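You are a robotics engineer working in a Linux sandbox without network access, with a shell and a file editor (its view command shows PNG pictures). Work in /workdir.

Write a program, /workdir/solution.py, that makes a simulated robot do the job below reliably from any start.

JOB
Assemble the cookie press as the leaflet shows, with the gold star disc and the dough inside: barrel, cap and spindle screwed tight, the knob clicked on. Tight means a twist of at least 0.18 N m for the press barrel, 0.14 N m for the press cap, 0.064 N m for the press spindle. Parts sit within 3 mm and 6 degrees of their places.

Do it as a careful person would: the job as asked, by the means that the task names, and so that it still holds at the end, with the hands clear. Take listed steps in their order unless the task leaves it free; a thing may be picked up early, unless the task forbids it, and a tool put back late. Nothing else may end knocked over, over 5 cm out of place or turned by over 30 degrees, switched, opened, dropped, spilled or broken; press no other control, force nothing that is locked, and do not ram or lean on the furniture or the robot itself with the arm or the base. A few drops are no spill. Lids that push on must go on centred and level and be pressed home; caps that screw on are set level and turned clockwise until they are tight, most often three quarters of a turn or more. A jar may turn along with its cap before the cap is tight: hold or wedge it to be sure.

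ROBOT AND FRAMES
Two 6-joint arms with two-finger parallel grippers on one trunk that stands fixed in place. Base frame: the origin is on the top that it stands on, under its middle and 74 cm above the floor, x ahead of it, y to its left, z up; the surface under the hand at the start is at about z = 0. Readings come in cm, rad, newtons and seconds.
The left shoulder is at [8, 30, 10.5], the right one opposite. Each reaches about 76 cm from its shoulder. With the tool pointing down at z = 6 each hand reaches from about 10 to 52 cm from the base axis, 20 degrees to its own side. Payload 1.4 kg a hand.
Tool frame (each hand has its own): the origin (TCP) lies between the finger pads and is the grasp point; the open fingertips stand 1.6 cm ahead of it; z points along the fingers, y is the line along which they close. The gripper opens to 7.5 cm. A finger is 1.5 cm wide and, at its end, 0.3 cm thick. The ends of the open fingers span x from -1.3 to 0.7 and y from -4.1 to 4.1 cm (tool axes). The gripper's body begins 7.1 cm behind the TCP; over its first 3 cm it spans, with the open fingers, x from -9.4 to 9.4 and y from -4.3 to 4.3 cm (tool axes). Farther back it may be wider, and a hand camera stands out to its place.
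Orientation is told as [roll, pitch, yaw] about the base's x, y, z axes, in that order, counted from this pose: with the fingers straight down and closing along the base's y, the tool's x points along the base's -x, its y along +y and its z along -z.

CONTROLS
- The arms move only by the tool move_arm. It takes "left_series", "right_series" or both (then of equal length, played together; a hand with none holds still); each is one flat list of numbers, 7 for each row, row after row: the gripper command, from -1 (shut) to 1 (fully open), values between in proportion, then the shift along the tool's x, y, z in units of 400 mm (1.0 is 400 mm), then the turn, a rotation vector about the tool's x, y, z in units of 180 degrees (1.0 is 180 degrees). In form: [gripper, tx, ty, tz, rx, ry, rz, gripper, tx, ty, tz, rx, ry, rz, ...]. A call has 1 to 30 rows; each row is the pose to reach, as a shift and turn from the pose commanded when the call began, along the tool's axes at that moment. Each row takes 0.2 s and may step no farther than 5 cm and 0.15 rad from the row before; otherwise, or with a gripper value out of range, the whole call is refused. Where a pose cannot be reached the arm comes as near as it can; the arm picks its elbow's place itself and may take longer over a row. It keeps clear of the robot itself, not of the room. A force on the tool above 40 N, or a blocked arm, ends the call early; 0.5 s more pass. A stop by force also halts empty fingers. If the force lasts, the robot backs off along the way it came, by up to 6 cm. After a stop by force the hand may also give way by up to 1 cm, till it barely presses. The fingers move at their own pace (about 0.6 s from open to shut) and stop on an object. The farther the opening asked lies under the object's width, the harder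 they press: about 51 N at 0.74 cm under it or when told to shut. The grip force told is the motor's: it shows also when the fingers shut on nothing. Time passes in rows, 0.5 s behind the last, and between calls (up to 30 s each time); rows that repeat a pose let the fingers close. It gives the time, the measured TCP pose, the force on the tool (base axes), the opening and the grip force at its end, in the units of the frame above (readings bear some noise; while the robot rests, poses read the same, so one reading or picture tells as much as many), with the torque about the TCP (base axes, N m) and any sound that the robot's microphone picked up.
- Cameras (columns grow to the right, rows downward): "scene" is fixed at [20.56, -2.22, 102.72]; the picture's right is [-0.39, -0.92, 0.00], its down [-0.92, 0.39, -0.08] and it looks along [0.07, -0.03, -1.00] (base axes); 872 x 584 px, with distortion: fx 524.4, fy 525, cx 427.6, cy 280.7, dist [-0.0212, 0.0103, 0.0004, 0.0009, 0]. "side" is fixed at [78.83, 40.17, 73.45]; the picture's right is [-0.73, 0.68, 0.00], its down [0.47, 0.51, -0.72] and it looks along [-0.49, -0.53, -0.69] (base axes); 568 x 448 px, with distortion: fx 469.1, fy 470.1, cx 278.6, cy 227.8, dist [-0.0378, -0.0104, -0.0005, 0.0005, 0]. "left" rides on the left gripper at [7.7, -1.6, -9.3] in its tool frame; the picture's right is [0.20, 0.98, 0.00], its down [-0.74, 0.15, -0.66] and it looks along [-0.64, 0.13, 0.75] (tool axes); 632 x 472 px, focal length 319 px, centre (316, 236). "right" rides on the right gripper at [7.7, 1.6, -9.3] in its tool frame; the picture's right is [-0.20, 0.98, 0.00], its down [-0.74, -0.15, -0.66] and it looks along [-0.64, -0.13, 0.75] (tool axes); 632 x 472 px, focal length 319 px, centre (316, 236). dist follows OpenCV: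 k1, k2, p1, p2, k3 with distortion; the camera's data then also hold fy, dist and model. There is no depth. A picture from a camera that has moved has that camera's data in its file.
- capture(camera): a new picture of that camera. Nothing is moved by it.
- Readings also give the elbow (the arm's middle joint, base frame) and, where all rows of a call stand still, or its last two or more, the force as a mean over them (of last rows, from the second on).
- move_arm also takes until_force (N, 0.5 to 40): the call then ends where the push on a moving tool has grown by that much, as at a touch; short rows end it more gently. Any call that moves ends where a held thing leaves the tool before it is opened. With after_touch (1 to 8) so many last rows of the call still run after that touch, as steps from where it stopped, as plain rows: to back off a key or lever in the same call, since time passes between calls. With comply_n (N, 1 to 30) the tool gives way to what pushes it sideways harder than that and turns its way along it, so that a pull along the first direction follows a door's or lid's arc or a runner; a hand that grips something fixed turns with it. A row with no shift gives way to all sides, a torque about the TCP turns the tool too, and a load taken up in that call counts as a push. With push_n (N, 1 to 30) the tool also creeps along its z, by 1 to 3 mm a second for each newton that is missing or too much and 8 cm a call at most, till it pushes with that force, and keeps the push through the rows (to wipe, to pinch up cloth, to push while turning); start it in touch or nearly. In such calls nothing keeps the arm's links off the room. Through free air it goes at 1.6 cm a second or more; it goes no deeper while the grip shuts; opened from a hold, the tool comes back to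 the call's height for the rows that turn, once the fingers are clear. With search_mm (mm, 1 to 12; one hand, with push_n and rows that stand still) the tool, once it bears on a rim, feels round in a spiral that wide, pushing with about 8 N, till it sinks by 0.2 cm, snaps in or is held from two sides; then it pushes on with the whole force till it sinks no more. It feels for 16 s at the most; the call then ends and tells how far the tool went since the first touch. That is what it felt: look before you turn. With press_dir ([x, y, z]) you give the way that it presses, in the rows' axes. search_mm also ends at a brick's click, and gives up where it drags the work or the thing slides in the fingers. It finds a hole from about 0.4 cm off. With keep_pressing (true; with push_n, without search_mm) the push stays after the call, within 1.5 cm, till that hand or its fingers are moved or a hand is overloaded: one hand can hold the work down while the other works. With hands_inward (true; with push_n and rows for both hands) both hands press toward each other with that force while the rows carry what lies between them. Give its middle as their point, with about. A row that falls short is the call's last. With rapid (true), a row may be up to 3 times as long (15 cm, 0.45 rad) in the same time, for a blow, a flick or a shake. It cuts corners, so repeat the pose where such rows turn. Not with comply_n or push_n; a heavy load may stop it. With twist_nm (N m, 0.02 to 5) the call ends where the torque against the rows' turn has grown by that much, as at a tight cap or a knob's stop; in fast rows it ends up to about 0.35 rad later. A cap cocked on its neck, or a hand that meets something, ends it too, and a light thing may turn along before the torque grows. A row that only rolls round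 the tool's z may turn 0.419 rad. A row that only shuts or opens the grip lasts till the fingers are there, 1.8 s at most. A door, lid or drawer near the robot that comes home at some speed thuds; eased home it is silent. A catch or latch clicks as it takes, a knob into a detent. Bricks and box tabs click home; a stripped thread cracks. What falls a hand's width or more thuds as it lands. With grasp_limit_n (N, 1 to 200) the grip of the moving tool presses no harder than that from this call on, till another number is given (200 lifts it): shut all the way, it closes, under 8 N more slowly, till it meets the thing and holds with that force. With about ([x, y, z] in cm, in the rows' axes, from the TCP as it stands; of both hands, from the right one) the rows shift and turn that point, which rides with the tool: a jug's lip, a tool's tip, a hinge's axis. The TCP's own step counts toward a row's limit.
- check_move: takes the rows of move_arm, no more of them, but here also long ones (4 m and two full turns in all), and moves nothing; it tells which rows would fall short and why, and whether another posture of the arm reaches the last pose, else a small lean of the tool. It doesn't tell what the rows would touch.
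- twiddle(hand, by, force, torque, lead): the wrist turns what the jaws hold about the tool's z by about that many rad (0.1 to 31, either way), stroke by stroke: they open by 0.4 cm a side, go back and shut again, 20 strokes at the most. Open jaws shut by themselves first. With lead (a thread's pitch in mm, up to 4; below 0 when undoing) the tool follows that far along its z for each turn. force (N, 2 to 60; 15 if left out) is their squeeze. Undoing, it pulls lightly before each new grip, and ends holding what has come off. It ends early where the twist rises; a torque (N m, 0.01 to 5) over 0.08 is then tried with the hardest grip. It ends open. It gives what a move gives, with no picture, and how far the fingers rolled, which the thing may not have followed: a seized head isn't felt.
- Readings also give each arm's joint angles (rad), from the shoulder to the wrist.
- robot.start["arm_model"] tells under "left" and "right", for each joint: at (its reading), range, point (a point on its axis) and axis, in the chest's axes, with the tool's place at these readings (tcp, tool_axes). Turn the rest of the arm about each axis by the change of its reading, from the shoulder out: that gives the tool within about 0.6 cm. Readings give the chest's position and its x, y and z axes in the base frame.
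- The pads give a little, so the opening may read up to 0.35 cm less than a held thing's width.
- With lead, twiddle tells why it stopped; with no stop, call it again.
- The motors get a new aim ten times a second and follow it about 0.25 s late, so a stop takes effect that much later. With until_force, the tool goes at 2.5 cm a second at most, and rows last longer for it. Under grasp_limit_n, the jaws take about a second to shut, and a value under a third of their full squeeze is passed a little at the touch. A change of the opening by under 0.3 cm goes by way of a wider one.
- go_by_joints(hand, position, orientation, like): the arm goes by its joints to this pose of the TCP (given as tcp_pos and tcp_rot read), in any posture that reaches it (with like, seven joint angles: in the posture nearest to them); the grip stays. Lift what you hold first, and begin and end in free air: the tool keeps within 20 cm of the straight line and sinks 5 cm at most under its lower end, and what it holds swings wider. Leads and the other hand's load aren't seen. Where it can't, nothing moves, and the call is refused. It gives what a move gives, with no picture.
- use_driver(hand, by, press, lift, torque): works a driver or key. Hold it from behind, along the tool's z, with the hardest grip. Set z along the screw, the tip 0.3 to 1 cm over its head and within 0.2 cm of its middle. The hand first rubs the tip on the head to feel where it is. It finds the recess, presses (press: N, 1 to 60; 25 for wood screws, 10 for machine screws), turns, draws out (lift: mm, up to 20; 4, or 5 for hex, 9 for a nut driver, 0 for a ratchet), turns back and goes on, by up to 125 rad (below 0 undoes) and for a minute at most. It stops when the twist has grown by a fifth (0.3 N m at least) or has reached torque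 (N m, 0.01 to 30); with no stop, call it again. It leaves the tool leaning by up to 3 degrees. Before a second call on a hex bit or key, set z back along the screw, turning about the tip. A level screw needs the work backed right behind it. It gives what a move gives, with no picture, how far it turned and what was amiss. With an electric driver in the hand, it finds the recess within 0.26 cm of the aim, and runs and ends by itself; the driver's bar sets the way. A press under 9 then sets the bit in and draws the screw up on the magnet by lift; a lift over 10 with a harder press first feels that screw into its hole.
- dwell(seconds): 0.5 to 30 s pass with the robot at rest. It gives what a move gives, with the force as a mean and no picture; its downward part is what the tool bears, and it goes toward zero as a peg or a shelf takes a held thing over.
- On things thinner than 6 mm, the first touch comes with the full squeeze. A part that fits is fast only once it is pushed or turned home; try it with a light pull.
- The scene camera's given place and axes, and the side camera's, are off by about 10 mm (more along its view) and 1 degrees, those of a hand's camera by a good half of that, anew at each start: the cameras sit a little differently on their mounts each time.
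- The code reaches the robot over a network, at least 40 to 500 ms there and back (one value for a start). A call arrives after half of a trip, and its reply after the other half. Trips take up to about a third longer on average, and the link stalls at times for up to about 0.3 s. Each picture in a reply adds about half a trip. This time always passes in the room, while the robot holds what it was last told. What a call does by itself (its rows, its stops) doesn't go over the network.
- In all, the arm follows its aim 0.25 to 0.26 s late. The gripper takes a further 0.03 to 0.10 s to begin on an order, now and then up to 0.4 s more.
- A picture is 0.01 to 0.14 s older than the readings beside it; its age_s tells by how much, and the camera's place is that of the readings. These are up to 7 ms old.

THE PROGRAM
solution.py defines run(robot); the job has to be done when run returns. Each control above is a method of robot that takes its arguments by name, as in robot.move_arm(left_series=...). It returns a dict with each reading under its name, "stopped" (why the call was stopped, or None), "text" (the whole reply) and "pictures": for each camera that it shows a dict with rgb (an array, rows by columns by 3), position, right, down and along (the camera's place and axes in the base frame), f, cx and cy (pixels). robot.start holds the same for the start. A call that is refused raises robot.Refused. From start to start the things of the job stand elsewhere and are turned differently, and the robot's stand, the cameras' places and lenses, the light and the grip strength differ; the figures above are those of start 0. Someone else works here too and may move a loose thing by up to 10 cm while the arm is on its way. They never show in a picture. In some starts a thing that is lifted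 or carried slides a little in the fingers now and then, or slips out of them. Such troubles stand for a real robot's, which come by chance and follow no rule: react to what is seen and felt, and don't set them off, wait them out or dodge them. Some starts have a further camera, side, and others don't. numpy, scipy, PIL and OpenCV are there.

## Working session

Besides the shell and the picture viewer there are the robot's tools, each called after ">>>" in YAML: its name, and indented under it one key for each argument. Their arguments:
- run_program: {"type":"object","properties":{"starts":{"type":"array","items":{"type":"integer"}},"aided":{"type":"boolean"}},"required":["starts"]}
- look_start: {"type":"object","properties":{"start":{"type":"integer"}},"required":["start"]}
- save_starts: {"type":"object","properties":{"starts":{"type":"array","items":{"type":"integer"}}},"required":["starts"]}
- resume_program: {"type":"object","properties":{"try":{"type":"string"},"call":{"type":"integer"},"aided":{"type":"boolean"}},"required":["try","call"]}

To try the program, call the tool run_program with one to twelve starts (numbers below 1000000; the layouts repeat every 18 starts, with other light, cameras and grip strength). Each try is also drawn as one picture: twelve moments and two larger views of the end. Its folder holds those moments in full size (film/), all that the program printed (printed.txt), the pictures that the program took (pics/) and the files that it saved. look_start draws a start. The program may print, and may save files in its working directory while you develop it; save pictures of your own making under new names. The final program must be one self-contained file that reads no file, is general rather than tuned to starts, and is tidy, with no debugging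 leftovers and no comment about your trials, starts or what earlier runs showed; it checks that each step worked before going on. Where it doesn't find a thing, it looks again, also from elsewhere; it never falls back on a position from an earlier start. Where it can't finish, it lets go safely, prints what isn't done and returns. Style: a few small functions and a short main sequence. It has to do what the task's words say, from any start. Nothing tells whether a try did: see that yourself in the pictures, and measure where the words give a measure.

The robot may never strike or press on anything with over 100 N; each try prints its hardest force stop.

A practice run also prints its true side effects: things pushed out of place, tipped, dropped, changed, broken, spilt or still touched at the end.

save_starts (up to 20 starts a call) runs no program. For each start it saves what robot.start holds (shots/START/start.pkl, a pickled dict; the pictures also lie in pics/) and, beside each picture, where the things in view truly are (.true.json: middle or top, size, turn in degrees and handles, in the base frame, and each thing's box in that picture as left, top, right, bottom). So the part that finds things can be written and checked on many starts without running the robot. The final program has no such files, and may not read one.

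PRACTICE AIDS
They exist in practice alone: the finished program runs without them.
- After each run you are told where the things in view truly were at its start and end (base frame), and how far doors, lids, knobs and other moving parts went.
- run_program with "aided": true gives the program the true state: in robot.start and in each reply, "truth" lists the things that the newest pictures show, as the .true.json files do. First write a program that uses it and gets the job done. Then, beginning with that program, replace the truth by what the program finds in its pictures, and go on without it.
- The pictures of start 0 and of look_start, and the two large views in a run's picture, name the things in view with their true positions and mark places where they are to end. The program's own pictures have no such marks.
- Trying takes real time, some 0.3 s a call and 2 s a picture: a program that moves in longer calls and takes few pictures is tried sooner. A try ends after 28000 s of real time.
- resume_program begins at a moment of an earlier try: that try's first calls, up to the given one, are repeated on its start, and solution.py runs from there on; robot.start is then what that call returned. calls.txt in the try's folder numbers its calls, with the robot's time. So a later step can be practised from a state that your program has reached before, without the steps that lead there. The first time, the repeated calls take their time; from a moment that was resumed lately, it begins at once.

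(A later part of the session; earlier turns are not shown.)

```bash
cd /workdir && cat src/4_vision.py
```

```text
# ---------------------------------------------------------------- seeing

RNG = np.random.default_rng(0)
# Mean and width of each colour's brightness, redness and yellowness, as logarithms against the board's wood.
TINT_AXES = np.array([(.5, 1, 0), (.5, -1, 1), (0, 0, -1)], "f4")
TINTS = np.array([[(-.6, .7, -.2), (.55, .33, .25)], [(.4, -.1, .3), (.4, .2, .45)], [(-.42, -.5, -.65), (.4, .22, .2)],
                  [(.3, -.23, -.32), (.45, .08, .1)], [(.15, -.04, .19), (.35, .09, .12)],
                  [(-1.1, -.18, -.3), (.45, .18, .2)], [(0, 0, 0), (.3, .08, .13)]], "f4")


class View:
    """A picture, with how the arms stood when it was taken. Pixels are complex numbers."""

    def __init__(self, picture, camera, arms):
        self.lens, self.camera = picture, camera
        self.stance = {arm: (arm.joints(), arm.read("width")) for arm in arms}
        self.error, self.doubt = np.zeros(6), np.repeat([.03, .0015], 3) if camera in arms else FIXED
        self.rgb = cv2.GaussianBlur(picture["rgb"].astype("f4"), (0, 0), .7)
        self.cover()

    def sees(self, carrier):
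        """From the tool frame of a carrier, or from the base frame, to the camera's frame."""
        T = carrier.tcp(self.stance[carrier][0]) if carrier else pose()
        if self.camera not in self.stance:
            return inv(self.camera.pose()) @ T
        if carrier is self.camera:
            return inv(carrier.eye())
        return inv(self.camera.tcp(self.stance[self.camera][0]) @ nudge(self.error) @ self.camera.eye()) @ T

    def pixels(self, points):
        k1, k2, p1, p2, k3 = map(float, self.lens.get("dist", np.zeros(5)))
        u = (points[..., 0] + 1j * points[..., 1]) / np.maximum(points[..., 2], 1e-3)
        r = np.minimum(abs(u) ** 2, 2)
        u = u * (1 + r * (k1 + r * (k2 + r * k3)) + 2 * (r < 2) * (p2 * u.real + p1 * u.imag)) + r * complex(p2, p1)
        return (u.real * self.lens["f"] + self.lens["cx"] - .5
                + 1j * (u.imag * self.lens.get("fy", self.lens["f"]) + self.lens["cy"] - .5))

    def index(self, pixels):
        rows, columns = self.free.shape
        return np.clip(pixels.imag + .5, 0, rows - 1).astype(int), np.clip(pixels.real + .5, 0, columns - 1).astype(int)

    def cover(self):
        """Marks what the arms and the picture's border leave free."""
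        self.free = np.pad(np.ones(np.subtract(self.rgb.shape[:2], 6), "u1"), 3)
        for arm, (q, opening) in self.stance.items():
            for piece in arm.pieces(q, opening)[slice(2, 7) if arm is self.camera else slice(None)]:
                self.hide(apply(self.sees(arm) @ inv(arm.tcp(q)), piece))

    def hide(self, points):
        """Takes a convex thing, given in the camera's frame, out of what is free."""
        if len(u := self.pixels(points[points[:, 2] > 2])):
            rim = cv2.convexHull(np.c_[u.real, u.imag].astype("i4"))
            self.free = cv2.polylines(cv2.fillConvexPoly(self.free.copy(), rim, 0), [rim], True, 0, 4)

    def outline(self, T, points, tangents):
        """Pixels and normals of edge points."""
        u = self.pixels(apply(T, points))
        run = self.pixels(apply(T, points + .01 * tangents)) - u
        return u, 1j * run / (abs(run) + 1e-12)

    def looks(self, thing, others=()):
        """The thing's looks from here, without what other things hide."""
        sees = {carrier: self.sees(carrier) for carrier in {t.carrier for t in (thing, *others)}}
        T = sees[thing.carrier] @ thing.pose()
        points, tangents, face, colours = thing.looks(inv(T)[:3, 3])
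        spots = apply(T, np.r_[points, face])
        shown = spots[:, 2] > 2
        for other in others:
            if isinstance(other, Part) and other is not thing:
                S = inv(sees[other.carrier] @ other.pose())
                rays = unit(spots) @ S[:3, :3].T
                near = norm(np.cross(rays, other.middle - S[:3, 3]), axis=1) < other.size
                if near.any():
                    shown[near] &= other.hit(S[:3, 3], rays[near])[0] > norm(spots[near], axis=1)
        edge, flat = np.split(shown, [len(points)])
        return points[edge], tangents[edge], face[flat], colours[flat]

    @functools.lru_cache(20)
    def layer(self, blur):
        """Bytes for each pixel: its likeness to each colour, and its edge (at twice the angle, to lose the sign)."""
        if blur:
            return np.array([cv2.GaussianBlur(plane, (0, 0), blur) for plane in self.layer(0)])
        slope = sum((cv2.Sobel(plane, -1, 1, 0) + 1j * cv2.Sobel(plane, -1, 0, 1)) ** 2 for plane in cv2.split(self.rgb))
        edge = slope / (abs(slope) + 50 ** 2)
        tint = np.log((self.rgb + 3) / self.camera.wood) @ TINT_AXES
        likeness = [np.exp((tint - mean) ** 2 @ (-.5 / width ** 2)) for mean, width in TINTS]
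        busy, x, y = (cv2.GaussianBlur(plane, (0, 0), 2) for plane in (abs(edge), edge.real, edge.imag))
        rough = np.minimum(3 * (busy - np.hypot(x, y)), 1)
        return np.array([np.uint8(128.5 + 127 * plane) for plane in (*likeness, rough, edge.real, edge.imag)])

    def sample(self, blur, plane, at):
        return (self.layer(blur)[(plane, *at)] - np.float32(128)) / 127

    def merit(self, thing, others=(), T=None, blur=0, count=400):
        """How well the picture bears out a thing where it is, or at each of the poses T in the camera's frame."""
        here, free = self.sees(thing.carrier) @ thing.pose(), self.free | isinstance(thing, Fingers)
        looks = self.looks(thing, others)
        if min(map(len, looks)) < 8:
            return 0
        points, tangents, face, colours = (a[::len(a) // count + 1] for a in looks)
        edge, face = (self.pixels(apply(np.float32(here if T is None else T), np.float32(a))) for a in (points, face))
        at, run = self.index(edge), self.outline(here, points, tangents)[1] ** 2
        lines = self.sample(blur, -2, at) * run.real + self.sample(blur, -1, at) * run.imag
        lines = (lines * (1 + blur / 3) - .1) * free[at]
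        middle = face.mean(-1, keepdims=True)
        around = middle + 1.3 * abs(face - middle).max(-1, keepdims=True) * np.exp(2.4j * np.arange(len(colours)))
        at = self.index(face)
        contrast = (self.sample(blur, colours, at) - self.sample(blur, colours, self.index(around))) * free[at]
        return lines.mean(-1) + np.average(contrast, -1, (colours != STEEL) + .01)

    def paint(self, part, others):
        """How much of a thin part's face shows in its colour, less how much of it shows in those around it."""
        face, colours = self.looks(part, others)[2:]
        at = self.index(self.pixels(apply(self.sees(None) @ part.pose(), face)))
        rival = np.max([self.sample(0, colour, at) for colour in {RED, GOLD, BLUE} - {*colours}], 0)
        return np.sign(self.sample(0, colours, at) - rival) @ self.free[at]

    def shows(self, part):
        """What share of the part is in sight."""
        ball = grid(*[[-.5, 0, .5]] * 3).T * [part.radius, part.radius, part.height] + part.middle
        return self.free[self.index(self.pixels(apply(self.sees(part.carrier) @ part.pose(), ball)))].mean()

    def offsets(self, u, normals, width):
        """How far along each normal the likeliest edge lies, and how clear it is."""
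        s = np.arange(-int(2.5 * width + 2), int(2.5 * width + 2) + .1, .5)
        probe = (u[:, None] + s * normals[:, None]).astype("c8")
        line = cv2.remap(self.rgb, probe.real, probe.imag, cv2.INTER_LINEAR, borderMode=cv2.BORDER_REPLICATE)
        slope = cv2.blur(norm(line[:, 2:] - line[:, :-2], axis=2), (3, 1))
        a, b, c, s = slope[:, :-2], slope[:, 1:-1], slope[:, 2:], s[2:-2]
        merit = (b >= a) * (b > c) * b / (b + 10) * np.exp(-s ** 2 / 2 / width ** 2)
        best = np.arange(len(u)), merit.argmax(1)
        offset = s[best[1]] + np.clip((a - c) / (a - 2 * b + c - 1e-6), -1, 1)[best] / 4
        return offset, (merit[best] > 0) * b[best] ** 2 / (b[best] ** 2 + 7 ** 2) / (1 + (offset / (.6 * width)) ** 2)

    def agreement(self, thing, others=()):
        """What share of the thing's edges in sight lie right on edges in the picture."""
        u, normals = self.outline(self.sees(thing.carrier) @ thing.pose(), *self.looks(thing, others)[:2])
        shown = self.free[self.index(u)] > 0
        return self.offsets(u[shown], normals[shown], 1.5)[1].sum() / (shown.sum() + 5) if shown.any() else 0


def varied(owner, changes, measure):
    """What measure() gives for each of these changes to the owner's error."""
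    error = owner.error
    owner.error = error + changes
    result = np.broadcast_to(measure(), (len(changes), 4, 4))
    owner.error = error
    return result


def search(views, things, owner, spread, others=(), count=400):
    """Tries changes to the owner's error at random, ever finer, and keeps the one at which the things match best."""
    start, best = owner.error, np.zeros((1, len(spread)))
    for scale in 1.3 * .6 ** np.arange(12):
        tries = np.r_[best, RNG.choice(best, count if len(best) > 1 else 4 * count)]
        tries[len(best):] += scale * RNG.normal(size=tries[len(best):].shape)
        seen = {(v, t): varied(owner, (tries - best[0]) @ spread, lambda: v.sees(t.carrier) @ t.pose())
                for v in views for t in things}
        sweep = np.median([unit(apply(T, t.middle)).std(0).max() * v.lens["f"] for (v, t), T in seen.items()])
        blur = 2 ** int(np.log2(np.clip(sweep / 2, 1, 8)))
        merit = sum(v.merit(t, others, T, blur, 70) for (v, t), T in seen.items()) - .003 * (tries ** 2).sum(1)
        best = tries[np.argsort(-merit)[:8]]
        owner.error = start + best[0] @ spread
        if sweep < 2.5:
            break


def adjust(views, things, cameras=(), others=(), widths=(4, 3, 2, 1.5, 1, 1)):
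    """Least squares: moves the things and cameras till the things' edges lie on those in the pictures."""
    owners = [*views, *things, *cameras]
    doubt = np.concatenate([owner.doubt for owner in owners])
    slots = dict(zip(owners, np.split(np.arange(len(doubt)), np.cumsum([len(owner.doubt) for owner in owners]))))
    looks = {}
    for step, width in enumerate(widths):
        H, g = np.eye(len(doubt)), -np.concatenate([owner.error for owner in owners]) / doubt
        places = {t: (t.pose(), varied(t, 1e-3 * np.diag(t.doubt), t.pose)) for t in things}
        for view, carrier in itertools.product(views, {thing.carrier for thing in things}):
            movers = [view] + [view.camera] * (view.camera in cameras)
            C = view.sees(carrier)
            moved = np.concatenate([varied(m, 1e-3 * np.diag(m.doubt), lambda: view.sees(carrier)) for m in movers])
            for thing in things:
                fingers = isinstance(thing, Fingers)
                if thing.carrier is not carrier or fingers and carrier is not view.camera:
                    continue
                if step % 3 == 0:
                    looks[view, thing] = view.looks(thing, [*things, *others])[:2]
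                place, shifted = places[thing]
                u, normals = view.outline(C @ place, *looks[view, thing])
                shown = (view.free[view.index(u)] > 0) | fingers
                if shown.any():
                    points, u, normals = looks[view, thing][0][shown], u[shown], normals[shown]
                    offset, weight = view.offsets(u, normals, width)
                    weight *= min(2 * weight.mean(), 1) ** 2
                    J = ((view.pixels(apply(np.r_[moved @ place, C @ shifted], points)) - u) / normals).real / 1e-3
                    k = np.concatenate([slots[owner] for owner in (*movers, thing)])
                    H[np.ix_(k, k)] += J * weight @ J.T / width ** 2
                    g[k] += J * weight @ offset / width ** 2
        change = np.linalg.solve(H, g) * doubt
        for owner in owners:
            owner.error = owner.error + change[slots[owner]]
    for owner in (*things, *cameras):
        owner.spread = np.linalg.cholesky(inv(H)[np.ix_(slots[owner], slots[owner])]).T * owner.doubt


def certainty(part, views, others=()):
    """The part's mean match in the views that show it."""
    views = [view for view in views if view.shows(part)]
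    return sum(view.merit(part, others) for view in views) / max(sum(view.shows(part) for view in views), .7)


def sightings(part, view, board, perch, tilts):
    """Copies of the part at the places where it most likely rests."""
    busy = cv2.blur(norm(view.layer(1)[-2:] / 128 - 1, axis=0) ** 2 * view.free, (41, 41)) * view.free
    found = {}
    for x, y in grid([20, 37, 54], np.arange(-33, 40, 17)).T:
        spots = grid(x + np.arange(-8.5, 8.5, .4), y + np.arange(-8.5, 8.5, .4), [perch]).T
        spots[:, 2] += BOARD[2] * (board.beyond(spots) < 0)
        spots = pose(spots[busy[view.index(view.pixels(apply(view.sees(None), spots + part.middle)))] > .006])
        for tilt in np.radians(tilts if len(spots) else []):
            for T in about(Z, np.arange(0, .1 + 6.1 * (0 < tilt < 3), .25)) @ about(Y, tilt) @ pose(-part.middle):
                guess, T = copy.copy(part), along(Z, -part.lowest(T)) @ T
                guess.put(pose([x, y, 0]) @ T, RESTING)
                merit = view.merit(guess, T=view.sees(None) @ spots @ T, blur=2, count=60)
                guess.place = spots[np.argmax(merit)] @ T
                if np.max(merit) > found.get((x, y, tilt), [0])[0]:
                    found[x, y, tilt] = np.max(merit), guess
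    found = sorted(found.values(), key=lambda f: -f[0])[:3 * len(tilts)]
    return [guess for merit, guess in found if merit > .6 * found[0][0]]


def leanings(part, view, board, anyhow):
    """The ways in which a part may rest. Near the board's rim: beside it, on it, or leaning down from it."""
    if not board.at_rim(part):
        return [part] + [Part(part.name, part.pose(), LOOSE)] * anyhow
    centre = part.centre()
    rim = np.cross(Z, unit(board.beyond(centre + .01 * np.eye(3)) - board.beyond(centre)))
    ray = inv(view.sees(None))[:3, 3] - centre
    guesses = [copy.copy(part) for _ in range(4)]
    for guess, lean, level in zip(guesses, (0, 0, .2, .45), (0, BOARD[2], 0, 0)):
        T = pose(centre, lean * rim) @ pose(-centre) @ part.pose()
        guess.put(along(ray / ray[2], level - part.lowest(T)) @ T, LOOSE / [1, 1, 2, 2, 2, 1] if lean else RESTING)
    return guesses


def find(part, views, board, others, perch, anyhow=False):
    """The best guess at a part that the first view suggests and all views bear out, and how certain it is."""
    first = copy.copy(views[0])
    for other in others:
        first.hide(apply(first.sees(other.carrier) @ other.pose(), first.looks(other)[0]))
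    often, seldom = TILTS[part.name]
    seen, ranked = sightings(part, first, board, perch, often + seldom * anyhow), [(0, part)]
    for guess in [g for one in seen for g in leanings(one, first, board, anyhow)]:
        near = sorted(views[1:], key=lambda v: norm(apply(v.sees(None), guess.centre())) / (v.shows(guess) + .01))
        search([first, *near[:2]], [guess], guess, np.diag(guess.doubt * .4), others, 150)
        adjust([first, *near[:6]], [guess], others=others, widths=(3, 2, 1))
        if all(other.gap(guess.centre()) > .5 for other in others):
            ranked.append((certainty(guess, [first, *near[:6]], others) - .06 * (guess.doubt is not RESTING), guess))
    find.ranked = ranked  # DEV
    return max(ranked, key=lambda r: r[0])


def learn_wood(camera, views, board):
    """Colours are judged against the board's, as this camera sees it."""
    spots = [(view, view.index(view.pixels(apply(view.sees(None) @ board.pose(), view.looks(board)[2]))))
             for view in views if view.camera is camera]
    camera.wood = np.median(np.vstack([view.rgb[at][view.free[at] > 0] for view, at in spots]), 0)
    View.layer.cache_clear()


def landmarks(views, board):
    """Finds the board in the first view, and the parts that this view alone shows plainly."""
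    search(views[:1], [board], board, np.diag([5, 4, 0, 0, 0, .08]))
    for camera in {view.camera for view in views}:
        learn_wood(camera, views, board)
    adjust(views[:1], [board])
    marks = []
    for name in list(TILTS)[:7]:
        merit, part = find(Part(name), views[:1], board, marks, Part(name).perch())
        marks += [part] * int(merit > .7)
    return marks


def calibrate(views, board, marks):
    """Finds the true places of cameras and arms, taking in one view after the other. Gives the views that fit."""
    for mark in marks:
        mark.put(mark.pose(), LOOSE * [2, 2, 1, 1, 1, 1] if board.at_rim(mark) else RESTING * [2, 2, 9, 1, 1, 1])
    things, cameras, used = [board, *marks], [views[0].camera], views[:1]
    for view in sorted(views[1:], key=lambda view: -sum(map(view.shows, marks))):
        camera, view.error = view.camera, np.zeros(6)
        new = camera not in cameras
        cameras += [camera] * new
        if isinstance(camera, Arm):
            if new:
                things.append(Fingers(pose(), FIXED, camera))
                own, camera.error = [v for v in views if v.camera is camera][:3], 0 * camera.error
                search(own, things[-1:], camera, np.diag(camera.doubt)[18:])
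                adjust(own, things[-1:], [camera])
            swung = varied(camera, camera.spread, lambda: inv(view.sees(None)))
            spread = unpose(camera.eye() @ view.sees(None) @ swung @ inv(camera.eye()))
            view.cover()
            search([view], [board, *marks], view, np.r_[spread, np.eye(3, 6) * (1 if new else .1)])
        else:
            search([view], [board, *marks], camera, np.diag(camera.doubt))
        used.append(view)
        adjust(used, things, cameras, widths=(4, 2.5, 1.5))
        if norm(view.error / view.doubt) > 6:
            used.pop()
            adjust(used, things, cameras, widths=(4, 2.5, 1.5))
    for view in used:
        view.cover()
    return used
```

```bash
cd /workdir && cat src/3_arm.py; cat dev/n.sh; cat dev/build.py; cat dev/m6.py; cat dev/m7.py
```

```text
# ---------------------------------------------------------------- moving an arm

PARK = joint_angles(pose([15, 0, 28], [0, -.85, 0]) @ DOWN)
PLAY = np.array([4, 11, -10, 7, -8, 5]) * 1e-3     # how far friction lets each joint trail its aim
STIFFNESS = np.array([80, 80, 80, 11, 11, 10])     # N m per rad
# How far the readings may be off: the arm's foot (6), joint offsets (6), joint sag (6), camera mount (6).
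ARM_DOUBT = np.array([1, 1, 1, .015, .015, .02, .02, .015, .03, .06, .06, .06,
                      1e-6, 3e-4, 1e-3, 1e-3, 1e-3, 1e-3, .5, .5, .5, .006, .006, .006])


class Link:
    """The robot, its latest readings, and the sounds it has heard."""

    def __init__(self, robot):
        self.robot, self.reading, self.heard = robot, robot.start, ""

    def do(self, control, **arguments):
        try:
            self.reading = getattr(self.robot, control)(**arguments)
        except self.robot.Refused as refusal:
            raise Trouble(f"the robot refused: {refusal}") from refusal
        self.heard += str(self.reading.get("heard") or "")


class Arm:
    """One arm. Joint angles are those that the motors read, poses are true ones."""

    def __init__(self, link, name):
        self.link, self.name = link, name
        self.mirror = np.array([-1, 1, 1, 1, -1, -1]) if name == "left" else np.ones(6)
        self.foot = pose([6, -30 * self.mirror[0], 0])
        self.error, self.doubt, self.mount = np.zeros(24), ARM_DOUBT, None
        self.opening, self.held, self.supposed = 7.5, None, None
        self.aim, self.bias = self.joints(), np.array([0, -2, -2, 0, 0, 0]) * 1e-3

    def read(self, name):
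        return np.array(self.link.reading[f"{self.name}_{name}"])

    def read_pose(self):
        return pose(self.read("tcp_pos"), Rotation.from_euler("xyz", self.read("tcp_rot")).as_rotvec()) @ DOWN

    def joints(self):
        return joint_angles(inv(self.foot) @ self.read_pose()) if self.supposed is None else self.supposed

    @contextlib.contextmanager
    def supposed_at(self, T):
        self.supposed = self.solve(T)
        try:
            yield
        finally:
            self.supposed = None

    def bent(self, q):
        """The true joint angles at these readings."""
        return q + self.error[..., 6:12] + self.error[..., 12:18] * levers(q)[..., 2]

    def tcp(self, q=None):
        return self.foot @ nudge(self.error[..., :6]) @ chain(self.bent(self.joints() if q is None else q))[-1]

    def solve(self, T):
        """The readings at which the TCP is at T."""
        q = joint_angles(inv(self.foot @ nudge(self.error[:6])) @ T)
        return q - self.error[6:12] - self.error[12:18] * levers(q - self.error[6:12])[..., 2]

    def ease(self, T):
        """The poses, with the fingers pitched outward where the wrist can't bend far enough for them."""
        for _ in range(4):
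            q, at = self.solve(T), T[..., :3, 3]
            excess = np.clip(q[..., 3:4] - HIGHEST[3] + .06, 0, .4)
            T = pose(at, -.5 * excess * about(Z, q[..., 0])[..., :3, 1]) @ pose(-at) @ T
        return T

    def eye(self):
        """The camera's pose in the tool frame."""
        return self.mount @ nudge(self.error[..., 18:])

    def frames(self, q):
        return self.foot @ nudge(self.error[:6]) @ np.array(chain(self.bent(q)))

    def pieces(self, q, opening):
        frames = self.frames(q)
        return [apply(frames[link], points) for link, points in hull(opening, self.mirror[0])]

    def lumps(self):
        return list(map(Lump, self.pieces(self.joints(), self.read("width")), [0] * 8 + [.5, 2, 2]))

    def parked(self):
        return abs(self.joints() - PARK).max() < .06

    def play(self, rows, **options):
        """Aims at the rows of joint angles in turn. Tells whether all of them ran."""
        for part in np.array_split(np.clip(rows, LOWEST + .003, HIGHEST - .003), (len(rows) + 20) // 21):
            steps = unpose(inv(chain(self.aim)[-1]) @ chain(part)[-1]) / np.repeat([40, np.pi], 3)
            series = np.insert(steps, 0, self.opening / 3.75 - 1, axis=1).ravel().tolist()
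            self.link.do("move_arm", **{f"{self.name}_series": series}, **options)
            self.aim = part[-1]
            if self.link.reading["stopped"] or "out of reach" in self.link.reading["text"]:
                self.aim = self.joints()
                return False
        return True

    def move(self, rows, **options):
        if not self.play(rows, **options):
            raise Trouble(f"the {self.name} arm was stopped: {self.link.reading['stopped'] or 'out of reach'}")

    def renew_aim(self):
        """Rows count from the robot's own aim, which is not told: this sets it."""
        T = self.foot @ chain(self.aim)[-1] @ DOWN
        self.link.do("go_by_joints", hand=self.name, position=T[:3, 3].tolist(),
                     orientation=Rotation.from_matrix(T[:3, :3]).as_euler("xyz").tolist())

    def rows(self, poses, push=(0, 0, 0), hum=1.3):
        """Rows that lead through the poses while the tool pushes. A fine shaking keeps the joints from sticking."""
        q = self.solve(poses)
        if slack(q).min() < -.5:
            raise Trouble(f"the {self.name} arm does not reach there")
        q = q + self.bias + (levers(q) @ np.reshape(push, (-1, 3, 1)))[..., 0] / 100 / STIFFNESS
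        q = route([self.aim, *np.clip(q, LOWEST, HIGHEST)], 2, .1)
        return np.r_[q + hum * np.outer((-1) ** np.arange(len(q)), PLAY), q[-1:]]

    def glide(self, T, pace=1.0):
        self.move(self.rows(self.ease(line(self.tcp(), T, pace))))

    def settle(self, T, within=.1):
        """Comes to rest at a pose close by, as exactly as it can."""
        goal, fading = self.solve(T), np.r_[np.linspace(2.4, .5, 12) * (-1) ** np.arange(12), 0]
        sag = .012 + bool(self.held) * .4 / STIFFNESS
        for gain in .75, .5, .4, .3:
            self.move(np.r_[self.rows(line(self.tcp(), T, .8)), goal + self.bias + np.outer(fading, PLAY)])
            miss = goal - self.joints()
            self.bias = np.clip(self.bias + gain * miss, -sag, sag)
            if norm(miss @ levers(goal)) < within:
                break

    def grip(self, opening, force=200):
        self.opening = opening
        self.move([self.aim], grasp_limit_n=force)


def told_pose(picture):
    axes = np.transpose([picture["right"], picture["down"], picture["along"]])
    return pose(picture["position"], Rotation.from_matrix(axes).as_rotvec())


def route(corners, pace=3.0, turn=.13):
    """Rows of joint angles that lead from the first corner through the others."""
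    rows = []
    for a, b in zip(corners, corners[1:]):
        T = chain(np.linspace(a, b, 9))[-1]
        step = norm(unpose(inv(T[:-1]) @ T[1:]).reshape(8, 2, 3), axis=2) / [pace, turn]
        rows.extend(np.linspace(a, b, int(8 * step.max()) + 2)[1:])
    return np.array(rows)
#!/bin/bash
# n.sh run [pattern]: condensed notes
grep -v -E "^  " /workdir/runs/$1/notes.txt | grep -E "${2:-TROUBLE|SAVED|seat|TRUE|stroke|press |ODD|STALLED|close_on|measure|Error}" | sed 's/\] ax \[[^]]*\]/]/g;s/  */ /g' | cut -c1-${3:-170}
"""build.py main.py [state.pkl]: dev solution with hooks (+ stored surveys, or a state to resume from); build.py final"""
import re,glob,sys,pickle,zlib,base64,numpy as np
src=''.join(open(f).read() for f in sorted(glob.glob('/workdir/src/[0-9]*.py')))
if sys.argv[1]=='final':out=''.join(l for l in src.splitlines(True) if '# DEV' not in l)
else:
    S={}
    if len(sys.argv)>2 and sys.argv[2]!='fresh':S['resume']=pickle.load(open(sys.argv[2],'rb'));print('resume at call',S['resume']['n'])
    elif len(sys.argv)==2:
        for f in sorted(glob.glob('/workdir/runs/*/state_survey.pkl')):
            st=pickle.load(open(f,'rb'))
            for d in st['arms']:d.pop('spread',0)
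            S[tuple(np.round(st['fixed'][0]['place'][:3,3],1))]=st
    out=src.replace('def run(robot)','def real_run(robot)')+open('/workdir/dev/hooks.py').read()+open(sys.argv[1]).read()+f"\nFIRST={(re.findall('state_([a-z]+)',sys.argv[-1]) or ['foot'])[0]!r}\nSTATES={base64.b64encode(zlib.compress(pickle.dumps(S)))!r}\n"
compile(out,'solution.py','exec');open('/workdir/solution.py','w').write(out)
def main(robot):
    b=begin(robot);steps=['foot',*LEVELS];steps=steps[steps.index(FIRST):]
    while steps and persist(b,steps[0]):steps.pop(0)
    if steps:give_up(b)
    truth(b,*TILTS);print('left:',steps)
KEYS={18.45: 0, 16.89: 1, 12.81: 2, 9.82: 3, 8.33: 4, 17.81: 5, 17.72: 6, 21.39: 7}
def main(robot):
    global let_go,pick_up
    b=begin(robot);mode=KEYS[round(float(robot.start['pictures']['scene']['position'][0]),2)];persist(b,'foot');once=set()
    _let,_pick=let_go,pick_up
    def let_go(arm):
        if mode<4 and arm.held and arm.held.name not in once:
            once.add(arm.held.name);arm.settle(pose((.5+.07*mode)*about(Z,mode*1.57+.5)[:3,0])@arm.tcp(),.06)
        _let(arm)
    def pick_up(bench,part,plan):
        _pick(bench,part,plan)
        if mode>=4 and part.name not in once:
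            once.add(part.name);a=plan.arm;d={'disc':[(-7,1,1),(-2,-2,2),(2.5,0,2),(-6,4,3)],'seal':[(-1.5,-1,2),(-14,5,2),(1,1,2),(0,-3,2)]}[part.name][mode-4]
            a.glide(pose(d)@a.tcp());a.grip(5.6);a.opening=0;bench.link.do('dwell',seconds=1);truth(bench,part.name);raise Trouble('test drop')
    ok=persist(b,'disc') and persist(b,'seal')
    if not ok:give_up(b)
    truth(b,'foot','disc','seal');print(mode,ok)
```

```bash
cd /workdir && cat src/1_geometry.py src/2_shapes.py
```

```text
"""Assembles the cookie press with two arms.

Lengths are in cm, angles in rad, forces in N and torques in N m. A pose is a 4 x 4 matrix, and most
helpers also take stacks of poses. A part's own frame has z along its axis and z = 0 at its underside.
"""
import contextlib
import copy
import functools
import itertools
from collections import namedtuple

import cv2
import numpy as np
from numpy.linalg import inv, norm
from scipy.spatial import ConvexHull
from scipy.spatial.transform import Rotation


class Trouble(Exception):
    """A step did not work out."""


# ---------------------------------------------------------------- geometry

X, Y, Z = np.eye(3)
DOWN = np.diag([-1.0, 1.0, -1.0, 1.0])


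def pose(shift=(0, 0, 0), turn=(0, 0, 0)):
    shift, turn = np.broadcast_arrays(shift, turn)
    T = np.tile(np.eye(4), shift.shape[:-1] + (1, 1))
    T[..., :3, :3] = Rotation.from_rotvec(turn.reshape(-1, 3) * 1.0).as_matrix().reshape(shift.shape + (3,))
    T[..., :3, 3] = shift
    return T


def unpose(T):
    """Shift and rotation vector of a pose, as six numbers."""
    turn = Rotation.from_matrix(T[..., :3, :3].reshape(-1, 3, 3)).as_rotvec()
    return np.concatenate([T[..., :3, 3], turn.reshape(T.shape[:-2] + (3,))], -1)


def nudge(six):
    return pose(six[..., :3], six[..., 3:])


def along(axis, distance):
    return pose(shift=np.multiply.outer(distance, axis))


def about(axis, angle):
    cross = np.zeros((4, 4))
    cross[[2, 0, 1], [1, 2, 0]] = axis
    cross = cross - cross.T
    return np.eye(4) + np.multiply.outer(np.sin(angle), cross) + np.multiply.outer(1 - np.cos(angle), cross @ cross)


def apply(T, points):
    return points @ np.swapaxes(T[..., :3, :3], -1, -2) + T[..., None, :3, 3]


def unit(v):
    return v / (norm(v, axis=-1, keepdims=True) + 1e-12)


def grid(*axes):
    """All combinations of the values, one array for each axis."""
    return np.reshape(np.meshgrid(*axes, indexing="ij"), (len(axes), -1))


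def best(cost, count):
    """The indices of so many of the lowest costs, as far as they are finite."""
    return cost.argsort()[:min(count, np.isfinite(cost).sum())]


def aligned(T, axis):
    """T, turned the short way about its origin till its z lies along the axis."""
    turn = unit(np.cross(T[:3, 2], axis) + 1e-9 * T[:3, 0]) * np.arccos(np.clip(T[:3, 2] @ axis, -1, 1))
    return pose(T[:3, 3], turn) @ pose(-T[:3, 3]) @ T


def line(first, last, pace):
    """Poses that lead straight from the first to the last."""
    step = unpose(inv(first) @ last)
    count = int(max(norm(step[:3]) / pace, norm(step[3:]) / .09)) + 1
    return first @ nudge(np.outer(np.arange(1, count + 1) / count, step))


# ---------------------------------------------------------------- the arm's build

AXES = np.array([Z, Y, Y, Y, X, Z])
LINKS = [pose([2, 0, 10.5]), pose([0, 0, 26.4]), pose([25.225, 0, 0]), pose([0, 0, -7.4]), pose(),
         DOWN @ pose([4.4, 0, 16.63])]
LOWEST = np.array([-2.5, -1.536, -1.37, -2.866, -1.536, -2.059])
HIGHEST = np.array([2.5, 2.059, 1.243, 0.205, 1.536, 2.059])


def chain(q):
    """The frames at the ends of the six links, in the frame of the arm's foot. The last is the TCP."""
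    steps = (about(axis, q[..., i]) @ link for i, (axis, link) in enumerate(zip(AXES, LINKS)))
    return list(itertools.accumulate(steps, np.matmul))


def levers(q):
    """How the TCP shifts with each joint."""
    frames = np.stack(chain(q), -3)
    joints = frames @ inv(LINKS)
    return np.cross((joints[..., :3, :3] @ AXES[..., None])[..., 0], frames[..., 5:, :3, 3] - joints[..., :3, 3])


def joint_angles(T):
    """The inverse of chain. Out of reach, the elbow's angle lies beyond its limit."""
    x, y, z = np.moveaxis((T @ inv(LINKS[5]))[..., :3, 3], -1, 0)
    heading = np.arctan2(y, x)
    M = about(Z, -heading) @ T @ DOWN
    pitch = np.arctan2(M[..., 0, 2], M[..., 2, 2])
    out, up = np.hypot(x, y) - 2 + 7.4 * np.sin(pitch), z - 10.5 + 7.4 * np.cos(pitch)
    bend = np.arccos(np.clip((out ** 2 + up ** 2 - 26.4 ** 2 - 25.225 ** 2) / (2 * 26.4 * 25.225), -1, 1))
    shoulder = np.arctan2(out, up) - np.arctan2(25.225 * np.sin(bend), 26.4 + 25.225 * np.cos(bend))
    elbow = np.where(bend > 0, bend - np.pi / 2, -9)
    return np.stack([heading, shoulder, elbow, pitch - shoulder - elbow, -np.arcsin(np.clip(M[..., 1, 2], -1, 1)),
                     np.arctan2(M[..., 1, 0], M[..., 1, 1])], -1)


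def slack(q):
    """How far the joints keep from their limits. A stretched elbow counts for less: it adds little reach."""
    return np.minimum((q - LOWEST) * [1, 1, .5, 1, 1, 1], HIGHEST - q).min(-1) - .02


def block(first, last, counts):
    """Points of a tapering block between two rectangles, each given as z, x from, x to, y from, y to."""
    s, u, v = grid(*(np.linspace(0, 1, n) for n in counts))
    z, x0, x1, y0, y1 = np.outer(first, 1 - s) + np.outer(last, s)
    return np.c_[x0 + u * (x1 - x0), y0 + v * (y1 - y0), z]


def hull(opening, mirror):
    """The arm's convex pieces as (link, points in its frame). The first two are the camera and its stalk."""
    finger = [block((1.6, -.5, .7, 0, .3), (-1.2, -3.6, .7, 0, 1), (6, 5, 2)),
              block((-1.2, -3.6, .7, 0, 1), (-6.3, -9.8, .8, 0, 2.75), (5, 7, 2))]
    return [(5, block((-9.3, 7, 8.6, .6, 2.6), (-11.2, 7, 10.3, .4, 2.9), (3, 3, 3)) * [1, mirror, 1]),
            (5, block((-11.2, -2, 10.3, 0, 2.9), (-13.2, -2, 9.5, 0, 2.9), (2, 8, 2)) * [1, mirror, 1]),
            *[(5, (piece + opening / 2 * Y) * [1, side, 1]) for piece in finger for side in (1, -1)],
            (5, block((-6.6, -9.6, .8, -opening / 2 - 2.7, opening / 2 + 2.7), (-10, -9.4, .8, -4.4, 4.4), (2, 7, 7))),
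            (5, block((-10, -7.6, -1.2, -3.2, 3.2), (-20, -7.6, -1.2, -3.2, 3.2), (5, 3, 3))),
            (3, block((-3.3, -3.3, 8.5, -3.3, 3.3), (10.5, -3.3, 6, -3.5, 3.5), (5, 4, 3))),
            (2, block((-3, -27, 0, -3.5, 3.5), (8.5, -27, -20, -3.5, 3.5), (3, 8, 2))),
            (1, block((3, -3, 3, -4.3, 4.3), (-26, -3, 3, -4.3, 4.3), (8, 2, 2)))]


# ---------------------------------------------------------------- the things

RED, GOLD, BLUE, WHITE, YELLOW, BLACK, WOOD, STEEL = range(8)
# Half cross-sections of the round things: corners (radius, height), and the colour where it changes.
PROFILES = {
    "foot": [(1.88, 0, RED), (3.7, 0), (3.7, .15), (3, 1.25), (3, 3.4), (2.65, 3.4), (2.52, 3.28), (2.52, 1.2),
             (1.88, 1.2)],
    "disc": [(0, 0, GOLD), (2.43, 0), (2.43, .35), (0, .35)],
    "seal": [(1.92, 0, BLUE), (2.44, 0), (2.44, .43), (1.92, .43)],
    "barrel": [(2.18, 0, STEEL), (2.47, 0), (2.47, 7.87, RED), (2.47, 8.85, STEEL), (2.47, 11), (2.18, 11)],
    "dough": [(0, 0, YELLOW), (1.62, 0), (1.85, .3), (1.85, 7.7), (1.62, 8), (0, 8)],
    "piston": [(0, 0, WHITE), (2.1, 0), (2.1, 1.2), (.79, 1.2), (.79, 3.1), (0, 3.1)],
    "cap": [(2.55, 0, RED), (2.95, 0), (2.95, 1.8), (1.2, 1.8), (1.2, 3, STEEL), (.56, 3), (.52, 1.4, RED), (2.55, 1.4)],
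    "spindle": [(0, 0, STEEL), (.5, 0), (.5, 5.6), (1.18, 5.6), (1.18, 7.4), (.35, 7.4), (.35, 8.5), (0, 8.5)],
    "knob": [(.4, 0, BLACK), (.7, 0), (1.86, 1.12), (1.86, 2.17), (1.62, 2.5), (.93, 2.76), (0, 2.84),
             (0, 1.2), (.4, 1.2)],
    "slit disc": [(0, 0, WHITE), (2.43, 0), (2.43, .35), (0, .35)],
    "socket": [(.6, 0, WOOD), (1.4, 0), (1.4, 3), (.6, 3)],
    "peg": [(0, 0, WOOD), (.4, 0), (.4, 1.4), (0, 1.4)],
    "stand": [(0, 0, WOOD), (1.4, 0), (1.4, 1.4), (0, 1.4)],
}
# The loose things, the plainest to see first, and the tilts in degrees at which they often and seldom rest.
TILTS = {"seal": ([0], []), "foot": ([0], [180]), "cap": ([0], [90, 146, 180]), "disc": ([0], []),
         "slit disc": ([0], []), "knob": ([0, 180], [58]), "dough": ([0, 90], []), "barrel": ([0, 90, 180], []),
         "piston": ([0], [90, 125]), "spindle": ([0, 83], [])}
BOARD = np.array([16, 36, 1.2])  # half depth, half width, thickness
FITTINGS = [("socket", -4, -20), ("peg", -4, -26), ("stand", -12.5, 15), ("stand", -12.5, 23),
            ("peg", -4.5, 15.7), ("peg", -6.4, 12.4), ("peg", -2.6, 12.4)]
FINGER = np.array([(-3.68, .11, -2.09), (-1.41, -.02, .47), (-.4, -.02, 1.59), (.58, -.02, 1.59), (.68, .22, 1.6),
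                   (.7, .7, -1.14), (.71, 2.21, -4.78)]) + 3.75 * Y  # outline of an open finger
# How far a thing may be from where it is thought to be: shift and turn.
FIXED = np.full(6, 1e-5)
RESTING = np.array([1, 1, .03, .004, .004, .3])
LOOSE = np.array([1, 1, .7, .3, .3, .3])


def dotted(corners, spacing):
    """Points along a line through the corners, and its direction at each."""
    dots = [(a + s * (b - a), unit(b - a)) for a, b in zip(corners, corners[1:])
            for s in np.linspace(0, 1, 2 * int(norm(b - a) / spacing) + 3)[1::2]]
    return np.swapaxes(dots, 0, 1)


def faces_of(name, level):
    """Each face holds its first corner, its own run, the run of the face before, and both their colours."""
    corners = np.array([c[:2] for c in PROFILES[name]]) + [0, level]
    colours = [c[2] for c in itertools.accumulate(PROFILES[name], lambda a, b: (*b, a[2]))]
    runs = np.roll(corners, -1, 0) - corners
    return np.c_[corners, runs, np.roll(runs, 1, 0), colours, np.roll(colours, 1)]


class Thing:
    """Something whose pose is measured, in the base frame or in the tool frame of its carrier."""

    def __init__(self, place, doubt, carrier=None):
        self.middle = np.zeros(3)
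        self.put(place, doubt, carrier)

    def put(self, place, doubt, carrier=None):
        self.place, self.doubt, self.carrier, self.error = place, doubt, carrier, np.zeros(6)

    def pose(self):
        pivot = pose() if self.carrier else pose(apply(self.place, self.middle)[0])
        return pivot @ nudge(self.error) @ inv(pivot) @ self.place

    def world(self):
        return self.carrier.tcp() @ self.pose() if self.carrier else self.pose()

    def centre(self):
        return apply(self.world(), self.middle)[0]


class Lump(Thing):
    """A convex obstacle."""

    def __init__(self, points, padding):
        super().__init__(pose(), FIXED)
        self.middle, self.planes = points.mean(0), np.unique(ConvexHull(points).equations.round(3), axis=0)
        self.size, self.padding = norm(points - self.middle, axis=1).max(), padding

    def gap(self, points):
        return (points @ self.planes[:, :3].T + self.planes[:, 3]).max(-1) - self.padding


class Fingers(Thing):
    def looks(self, eye):
        edge = dotted(FINGER, .3)
        points, tangents = np.concatenate([edge, edge * [1, -1, 1]], 1)
        inside = 0.8 * points + 0.2 * FINGER.mean(0) * np.where(points * Y < 0, -1, 1)
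        return points, tangents, inside, np.full(len(inside), BLACK)


class Board(Thing):
    def __init__(self):
        super().__init__(pose([42, 0, 0]), np.array([9, 9, 1e-3, 1e-5, 1e-5, .2]))

    def looks(self, eye):
        corners = BOARD * [(1, 1, 1), (1, -1, 1), (-1, -1, 1), (-1, 1, 1), (1, 1, 1)]
        sides = [dotted(np.array([a, b]) * [1, 1, (eye - a)[:2] @ (a + b)[:2] < 0], 1)
                 for a, b in zip(corners, corners[1:])]
        face = grid(np.linspace(-.95, .95, 8), np.linspace(-.97, .97, 16), [1]).T * BOARD
        return *np.concatenate(sides, 1), face, np.full(len(face), WOOD)

    def beyond(self, points):
        """How far the points lie outside the board's rim, seen from above."""
        return (abs(apply(inv(self.pose()), points)) - BOARD)[..., :2].max(-1)

    def at_rim(self, part):
        span = max(part.radius, part.size * norm(part.pose()[:2, 2]))
        return abs(self.beyond(part.centre())) < span + 1.2 and part.lowest(part.pose()) < 2


class Part(Thing):
    """A round thing, or several of them on one axis."""

    def __init__(self, name, place=pose(), doubt=LOOSE):
        super().__init__(place, doubt)
        self.name, self.levels = name, {}
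        self.add(name, 0)

    def add(self, name, level):
        self.levels = {**self.levels, name: level}
        self.faces = np.vstack([faces_of(*piece) for piece in self.levels.items()])
        self.radius, self.height = self.faces[:, :2].max(0)
        self.middle, self.size = self.height / 2 * Z, np.hypot(self.radius, self.height / 2)

    def remove(self, name):
        self.levels.pop(name, None)
        self.add(self.name, 0)

    def perch(self):
        """The thin parts come on stands this high."""
        return 1.4 * (self.height < 1)

    def lowest(self, T):
        """The height of its lowest point."""
        return T[2, 3] + (self.faces[:, :2] @ [-norm(T[:2, 2]), T[2, 2]]).min()

    def skin(self):
        """Points all over it."""
        rings = [(r + s * dr, 0, z + s * dz) for r, z, dr, dz in self.faces[:, :4] if dz > 0
                 for s in np.linspace(0, 1, int(dz / 2) + 2)]
        return apply(about(Z, np.arange(10) * np.pi / 5), np.array(rings)).reshape(-1, 3)

    def gap(self, points):
        """How far the points are from it, with its hollows taken as filled."""
        p = apply(inv(self.world()), points)
        r = np.hypot(p[..., 0], p[..., 1])
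        gaps = [np.array([r - r0 - max(dr, 0), abs(p[..., 2] - z - dz / 2) - dz / 2])
                for r0, z, dr, dz in self.faces[:, :4] if dz > 0]
        return np.min([norm(np.maximum(g, 0), axis=0) + np.minimum(g.max(0), 0) for g in gaps], 0)

    def hit(self, eye, rays):
        """How far each ray from the eye gets before it meets the part, and at which face."""
        r, z, dr, dz = self.faces.T[:4]
        t0, t1 = (z - eye[2]) / rays[:, 2:], dz / rays[:, 2:]
        flat = rays[:, :1] + 1j * rays[:, 1:2]
        start, run = complex(*eye[:2]) + t0 * flat, t1 * flat
        a, b = abs(run) ** 2 - dr ** 2 + 1e-12, (start * run.conj()).real - r * dr
        root = b ** 2 - a * (abs(start) ** 2 - r ** 2)
        s = (np.multiply.outer([1, -1], abs(root) ** .5) - b) / a
        reach = np.where((root > 0) & (s >= 0) & (s <= 1) & (t0 + s * t1 > 0), t0 + s * t1, np.inf).min(0)
        return reach.min(1), reach.argmin(1)

    def looks(self, eye):
        """What shows from the eye: points on edges, their directions, points on faces, their colours."""
        away, bearing = np.hypot(*eye[:2]) + 1e-9, np.arctan2(eye[1], eye[0])
        edges = []
        for r, z, dr, dz, last_dr, last_dz, colour, last_colour in self.faces:
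            angles = np.linspace(0, 2 * np.pi, int(21 * r), endpoint=False)
            facing = np.outer([dz, last_dz], away * np.cos(angles) - r) - np.c_[[dr, last_dr]] * (eye[2] - z)
            crease = colour != last_colour or abs(np.angle(complex(dr, dz) / complex(last_dr, last_dz))) > .9
            edges += [(r, z, a, 0, 0, 1) for a in angles[crease | (facing.prod(0) < 0)]]
            if dz and r + dr + r and abs(limb := (r + dr * (eye[2] - z) / dz) / away) < 1:
                edges += [(r + s * dr, z + s * dz, side * np.arccos(limb), dr, dz, 0) for side in (1, -1)
                          for s in np.linspace(0, 1, 2 * int(abs(dz) / .3) + 3)[1::2]]
        r, z, angle, dr, dz, round_ = np.array(edges).T[..., None]
        outward = np.cos(angle + bearing) * X + np.sin(angle + bearing) * Y
        points, tangents = r * outward + z * Z, unit(dr * outward + dz * Z + round_ * np.cross(Z, outward))
        shown = self.hit(eye, unit(points - eye))[0] > norm(points - eye, axis=1) - .12
        across = np.arange(-self.size, self.size, .37)
        rays = unit(apply(aligned(pose(self.middle), unit(eye - self.middle)), grid(across, across, [0]).T) - eye)
        reach, face = self.hit(eye, rays)
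        met = reach < np.inf
        return points[shown], tangents[shown], eye + rays[met] * reach[met, None], self.faces[face[met], 6].astype(int)
```

```bash
cd /workdir && for r in 039_start20 039_start23; do echo == $r; grep -E "cocked|TROUBLE|seat|seek|TRUE" runs/$r/notes.txt | sed 's/  */ /g' | cut -c1-200 | grep -v "TRUE foot" | tail -42; done
```

```text
== 039_start20
[87 184s] seat disc [0.05 1.25 0. ] [-0.32 0.05 0.74]
[88 186s] cocked [-0.15 0.84] [ 0.8 -0.29] 1.78
[102 252s] TROUBLE disc the right arm was stopped: stopped in row 11 (right hand): the force on the tool passed its limit at 40 N (the readings are from after the stop); the commanded pose is now the 
[123 308s] seek disc 0.25 [29.4 26.72 0.18] [0. 0. 1.]
[137 340s] seek disc 0.28 [ 28.47 -40.48 0.65] [-0. -0.19 0.98]
[137 343s] seek disc 0.38 [29.57 31.71 1.37] [-0. -0. 1.]
[137 346s] seek disc 0.24 [ 60.18 -27.29 0.71] [ 0.4 -0.01 0.92]
[137 349s] seek disc 0.33 [58.32 24.29 1. ] [ 0.33 -0. 0.94]
[137 351s] seek disc 0.22 [56.83 32.13 0.87] [0.08 0.11 0.99]
[137 354s] seek disc 0.35 [57.75 19.69 1.65] [ 0.44 -0.06 0.89]
[137 356s] seek disc 0.36 [29.54 31.85 1.37] [-0. -0. 1.]
[137 358s] seek disc 0.36 [29.51 31.65 1.37] [-0. -0. 1.]
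[137 361s] seek disc 0.33 [58.66 22.57 0.9 ] [0.35 0. 0.94]
[137 364s] seek disc 0.24 [56.87 32.26 0.18] [-0. -0. 1.]
[149 420s] seat disc [0.17 1.19 0.01] [1.22 0.55 1.72]
[191 534s] seat seal [0.09 1.56 0.02] [0.42 0.78 1.11]
== 039_start23
[86 131s] seat disc [0.07 1.15 0. ] [0.19 0.12 0.67]
[87 133s] cocked [-0.15 0.84] [-0.15 0.84] 2.11
[105 214s] TROUBLE disc I don't see the disc in the press
[126 273s] seek disc 0.25 [30.35 14.1 2.8 ] [0.38 0.02 0.93]
[140 309s] seek disc 0.25 [29.49 30.24 1.38] [-0. -0. 1.]
[140 311s] seek disc 0.28 [22.83 38.8 -0.58] [0.13 0.1 0.99]
[140 314s] seek disc 0.16 [ 30.43 -39.68 0.6 ] [ 0.01 -0.32 0.95]
[140 317s] seek disc 0.23 [56.42 31.73 1.37] [-0. 0. 1.]
[140 319s] seek disc 0.24 [57.23 30.63 1.62] [ 0.38 -0.01 0.92]
[140 322s] seek disc 0.30 [58.07 -5.27 1.3 ] [0.57 0. 0.82]
[140 324s] seek disc 0.51 [10.51 43.94 1.97] [-0.04 0.28 0.96]
[145 354s] TROUBLE disc the disc is not where I saw it
```

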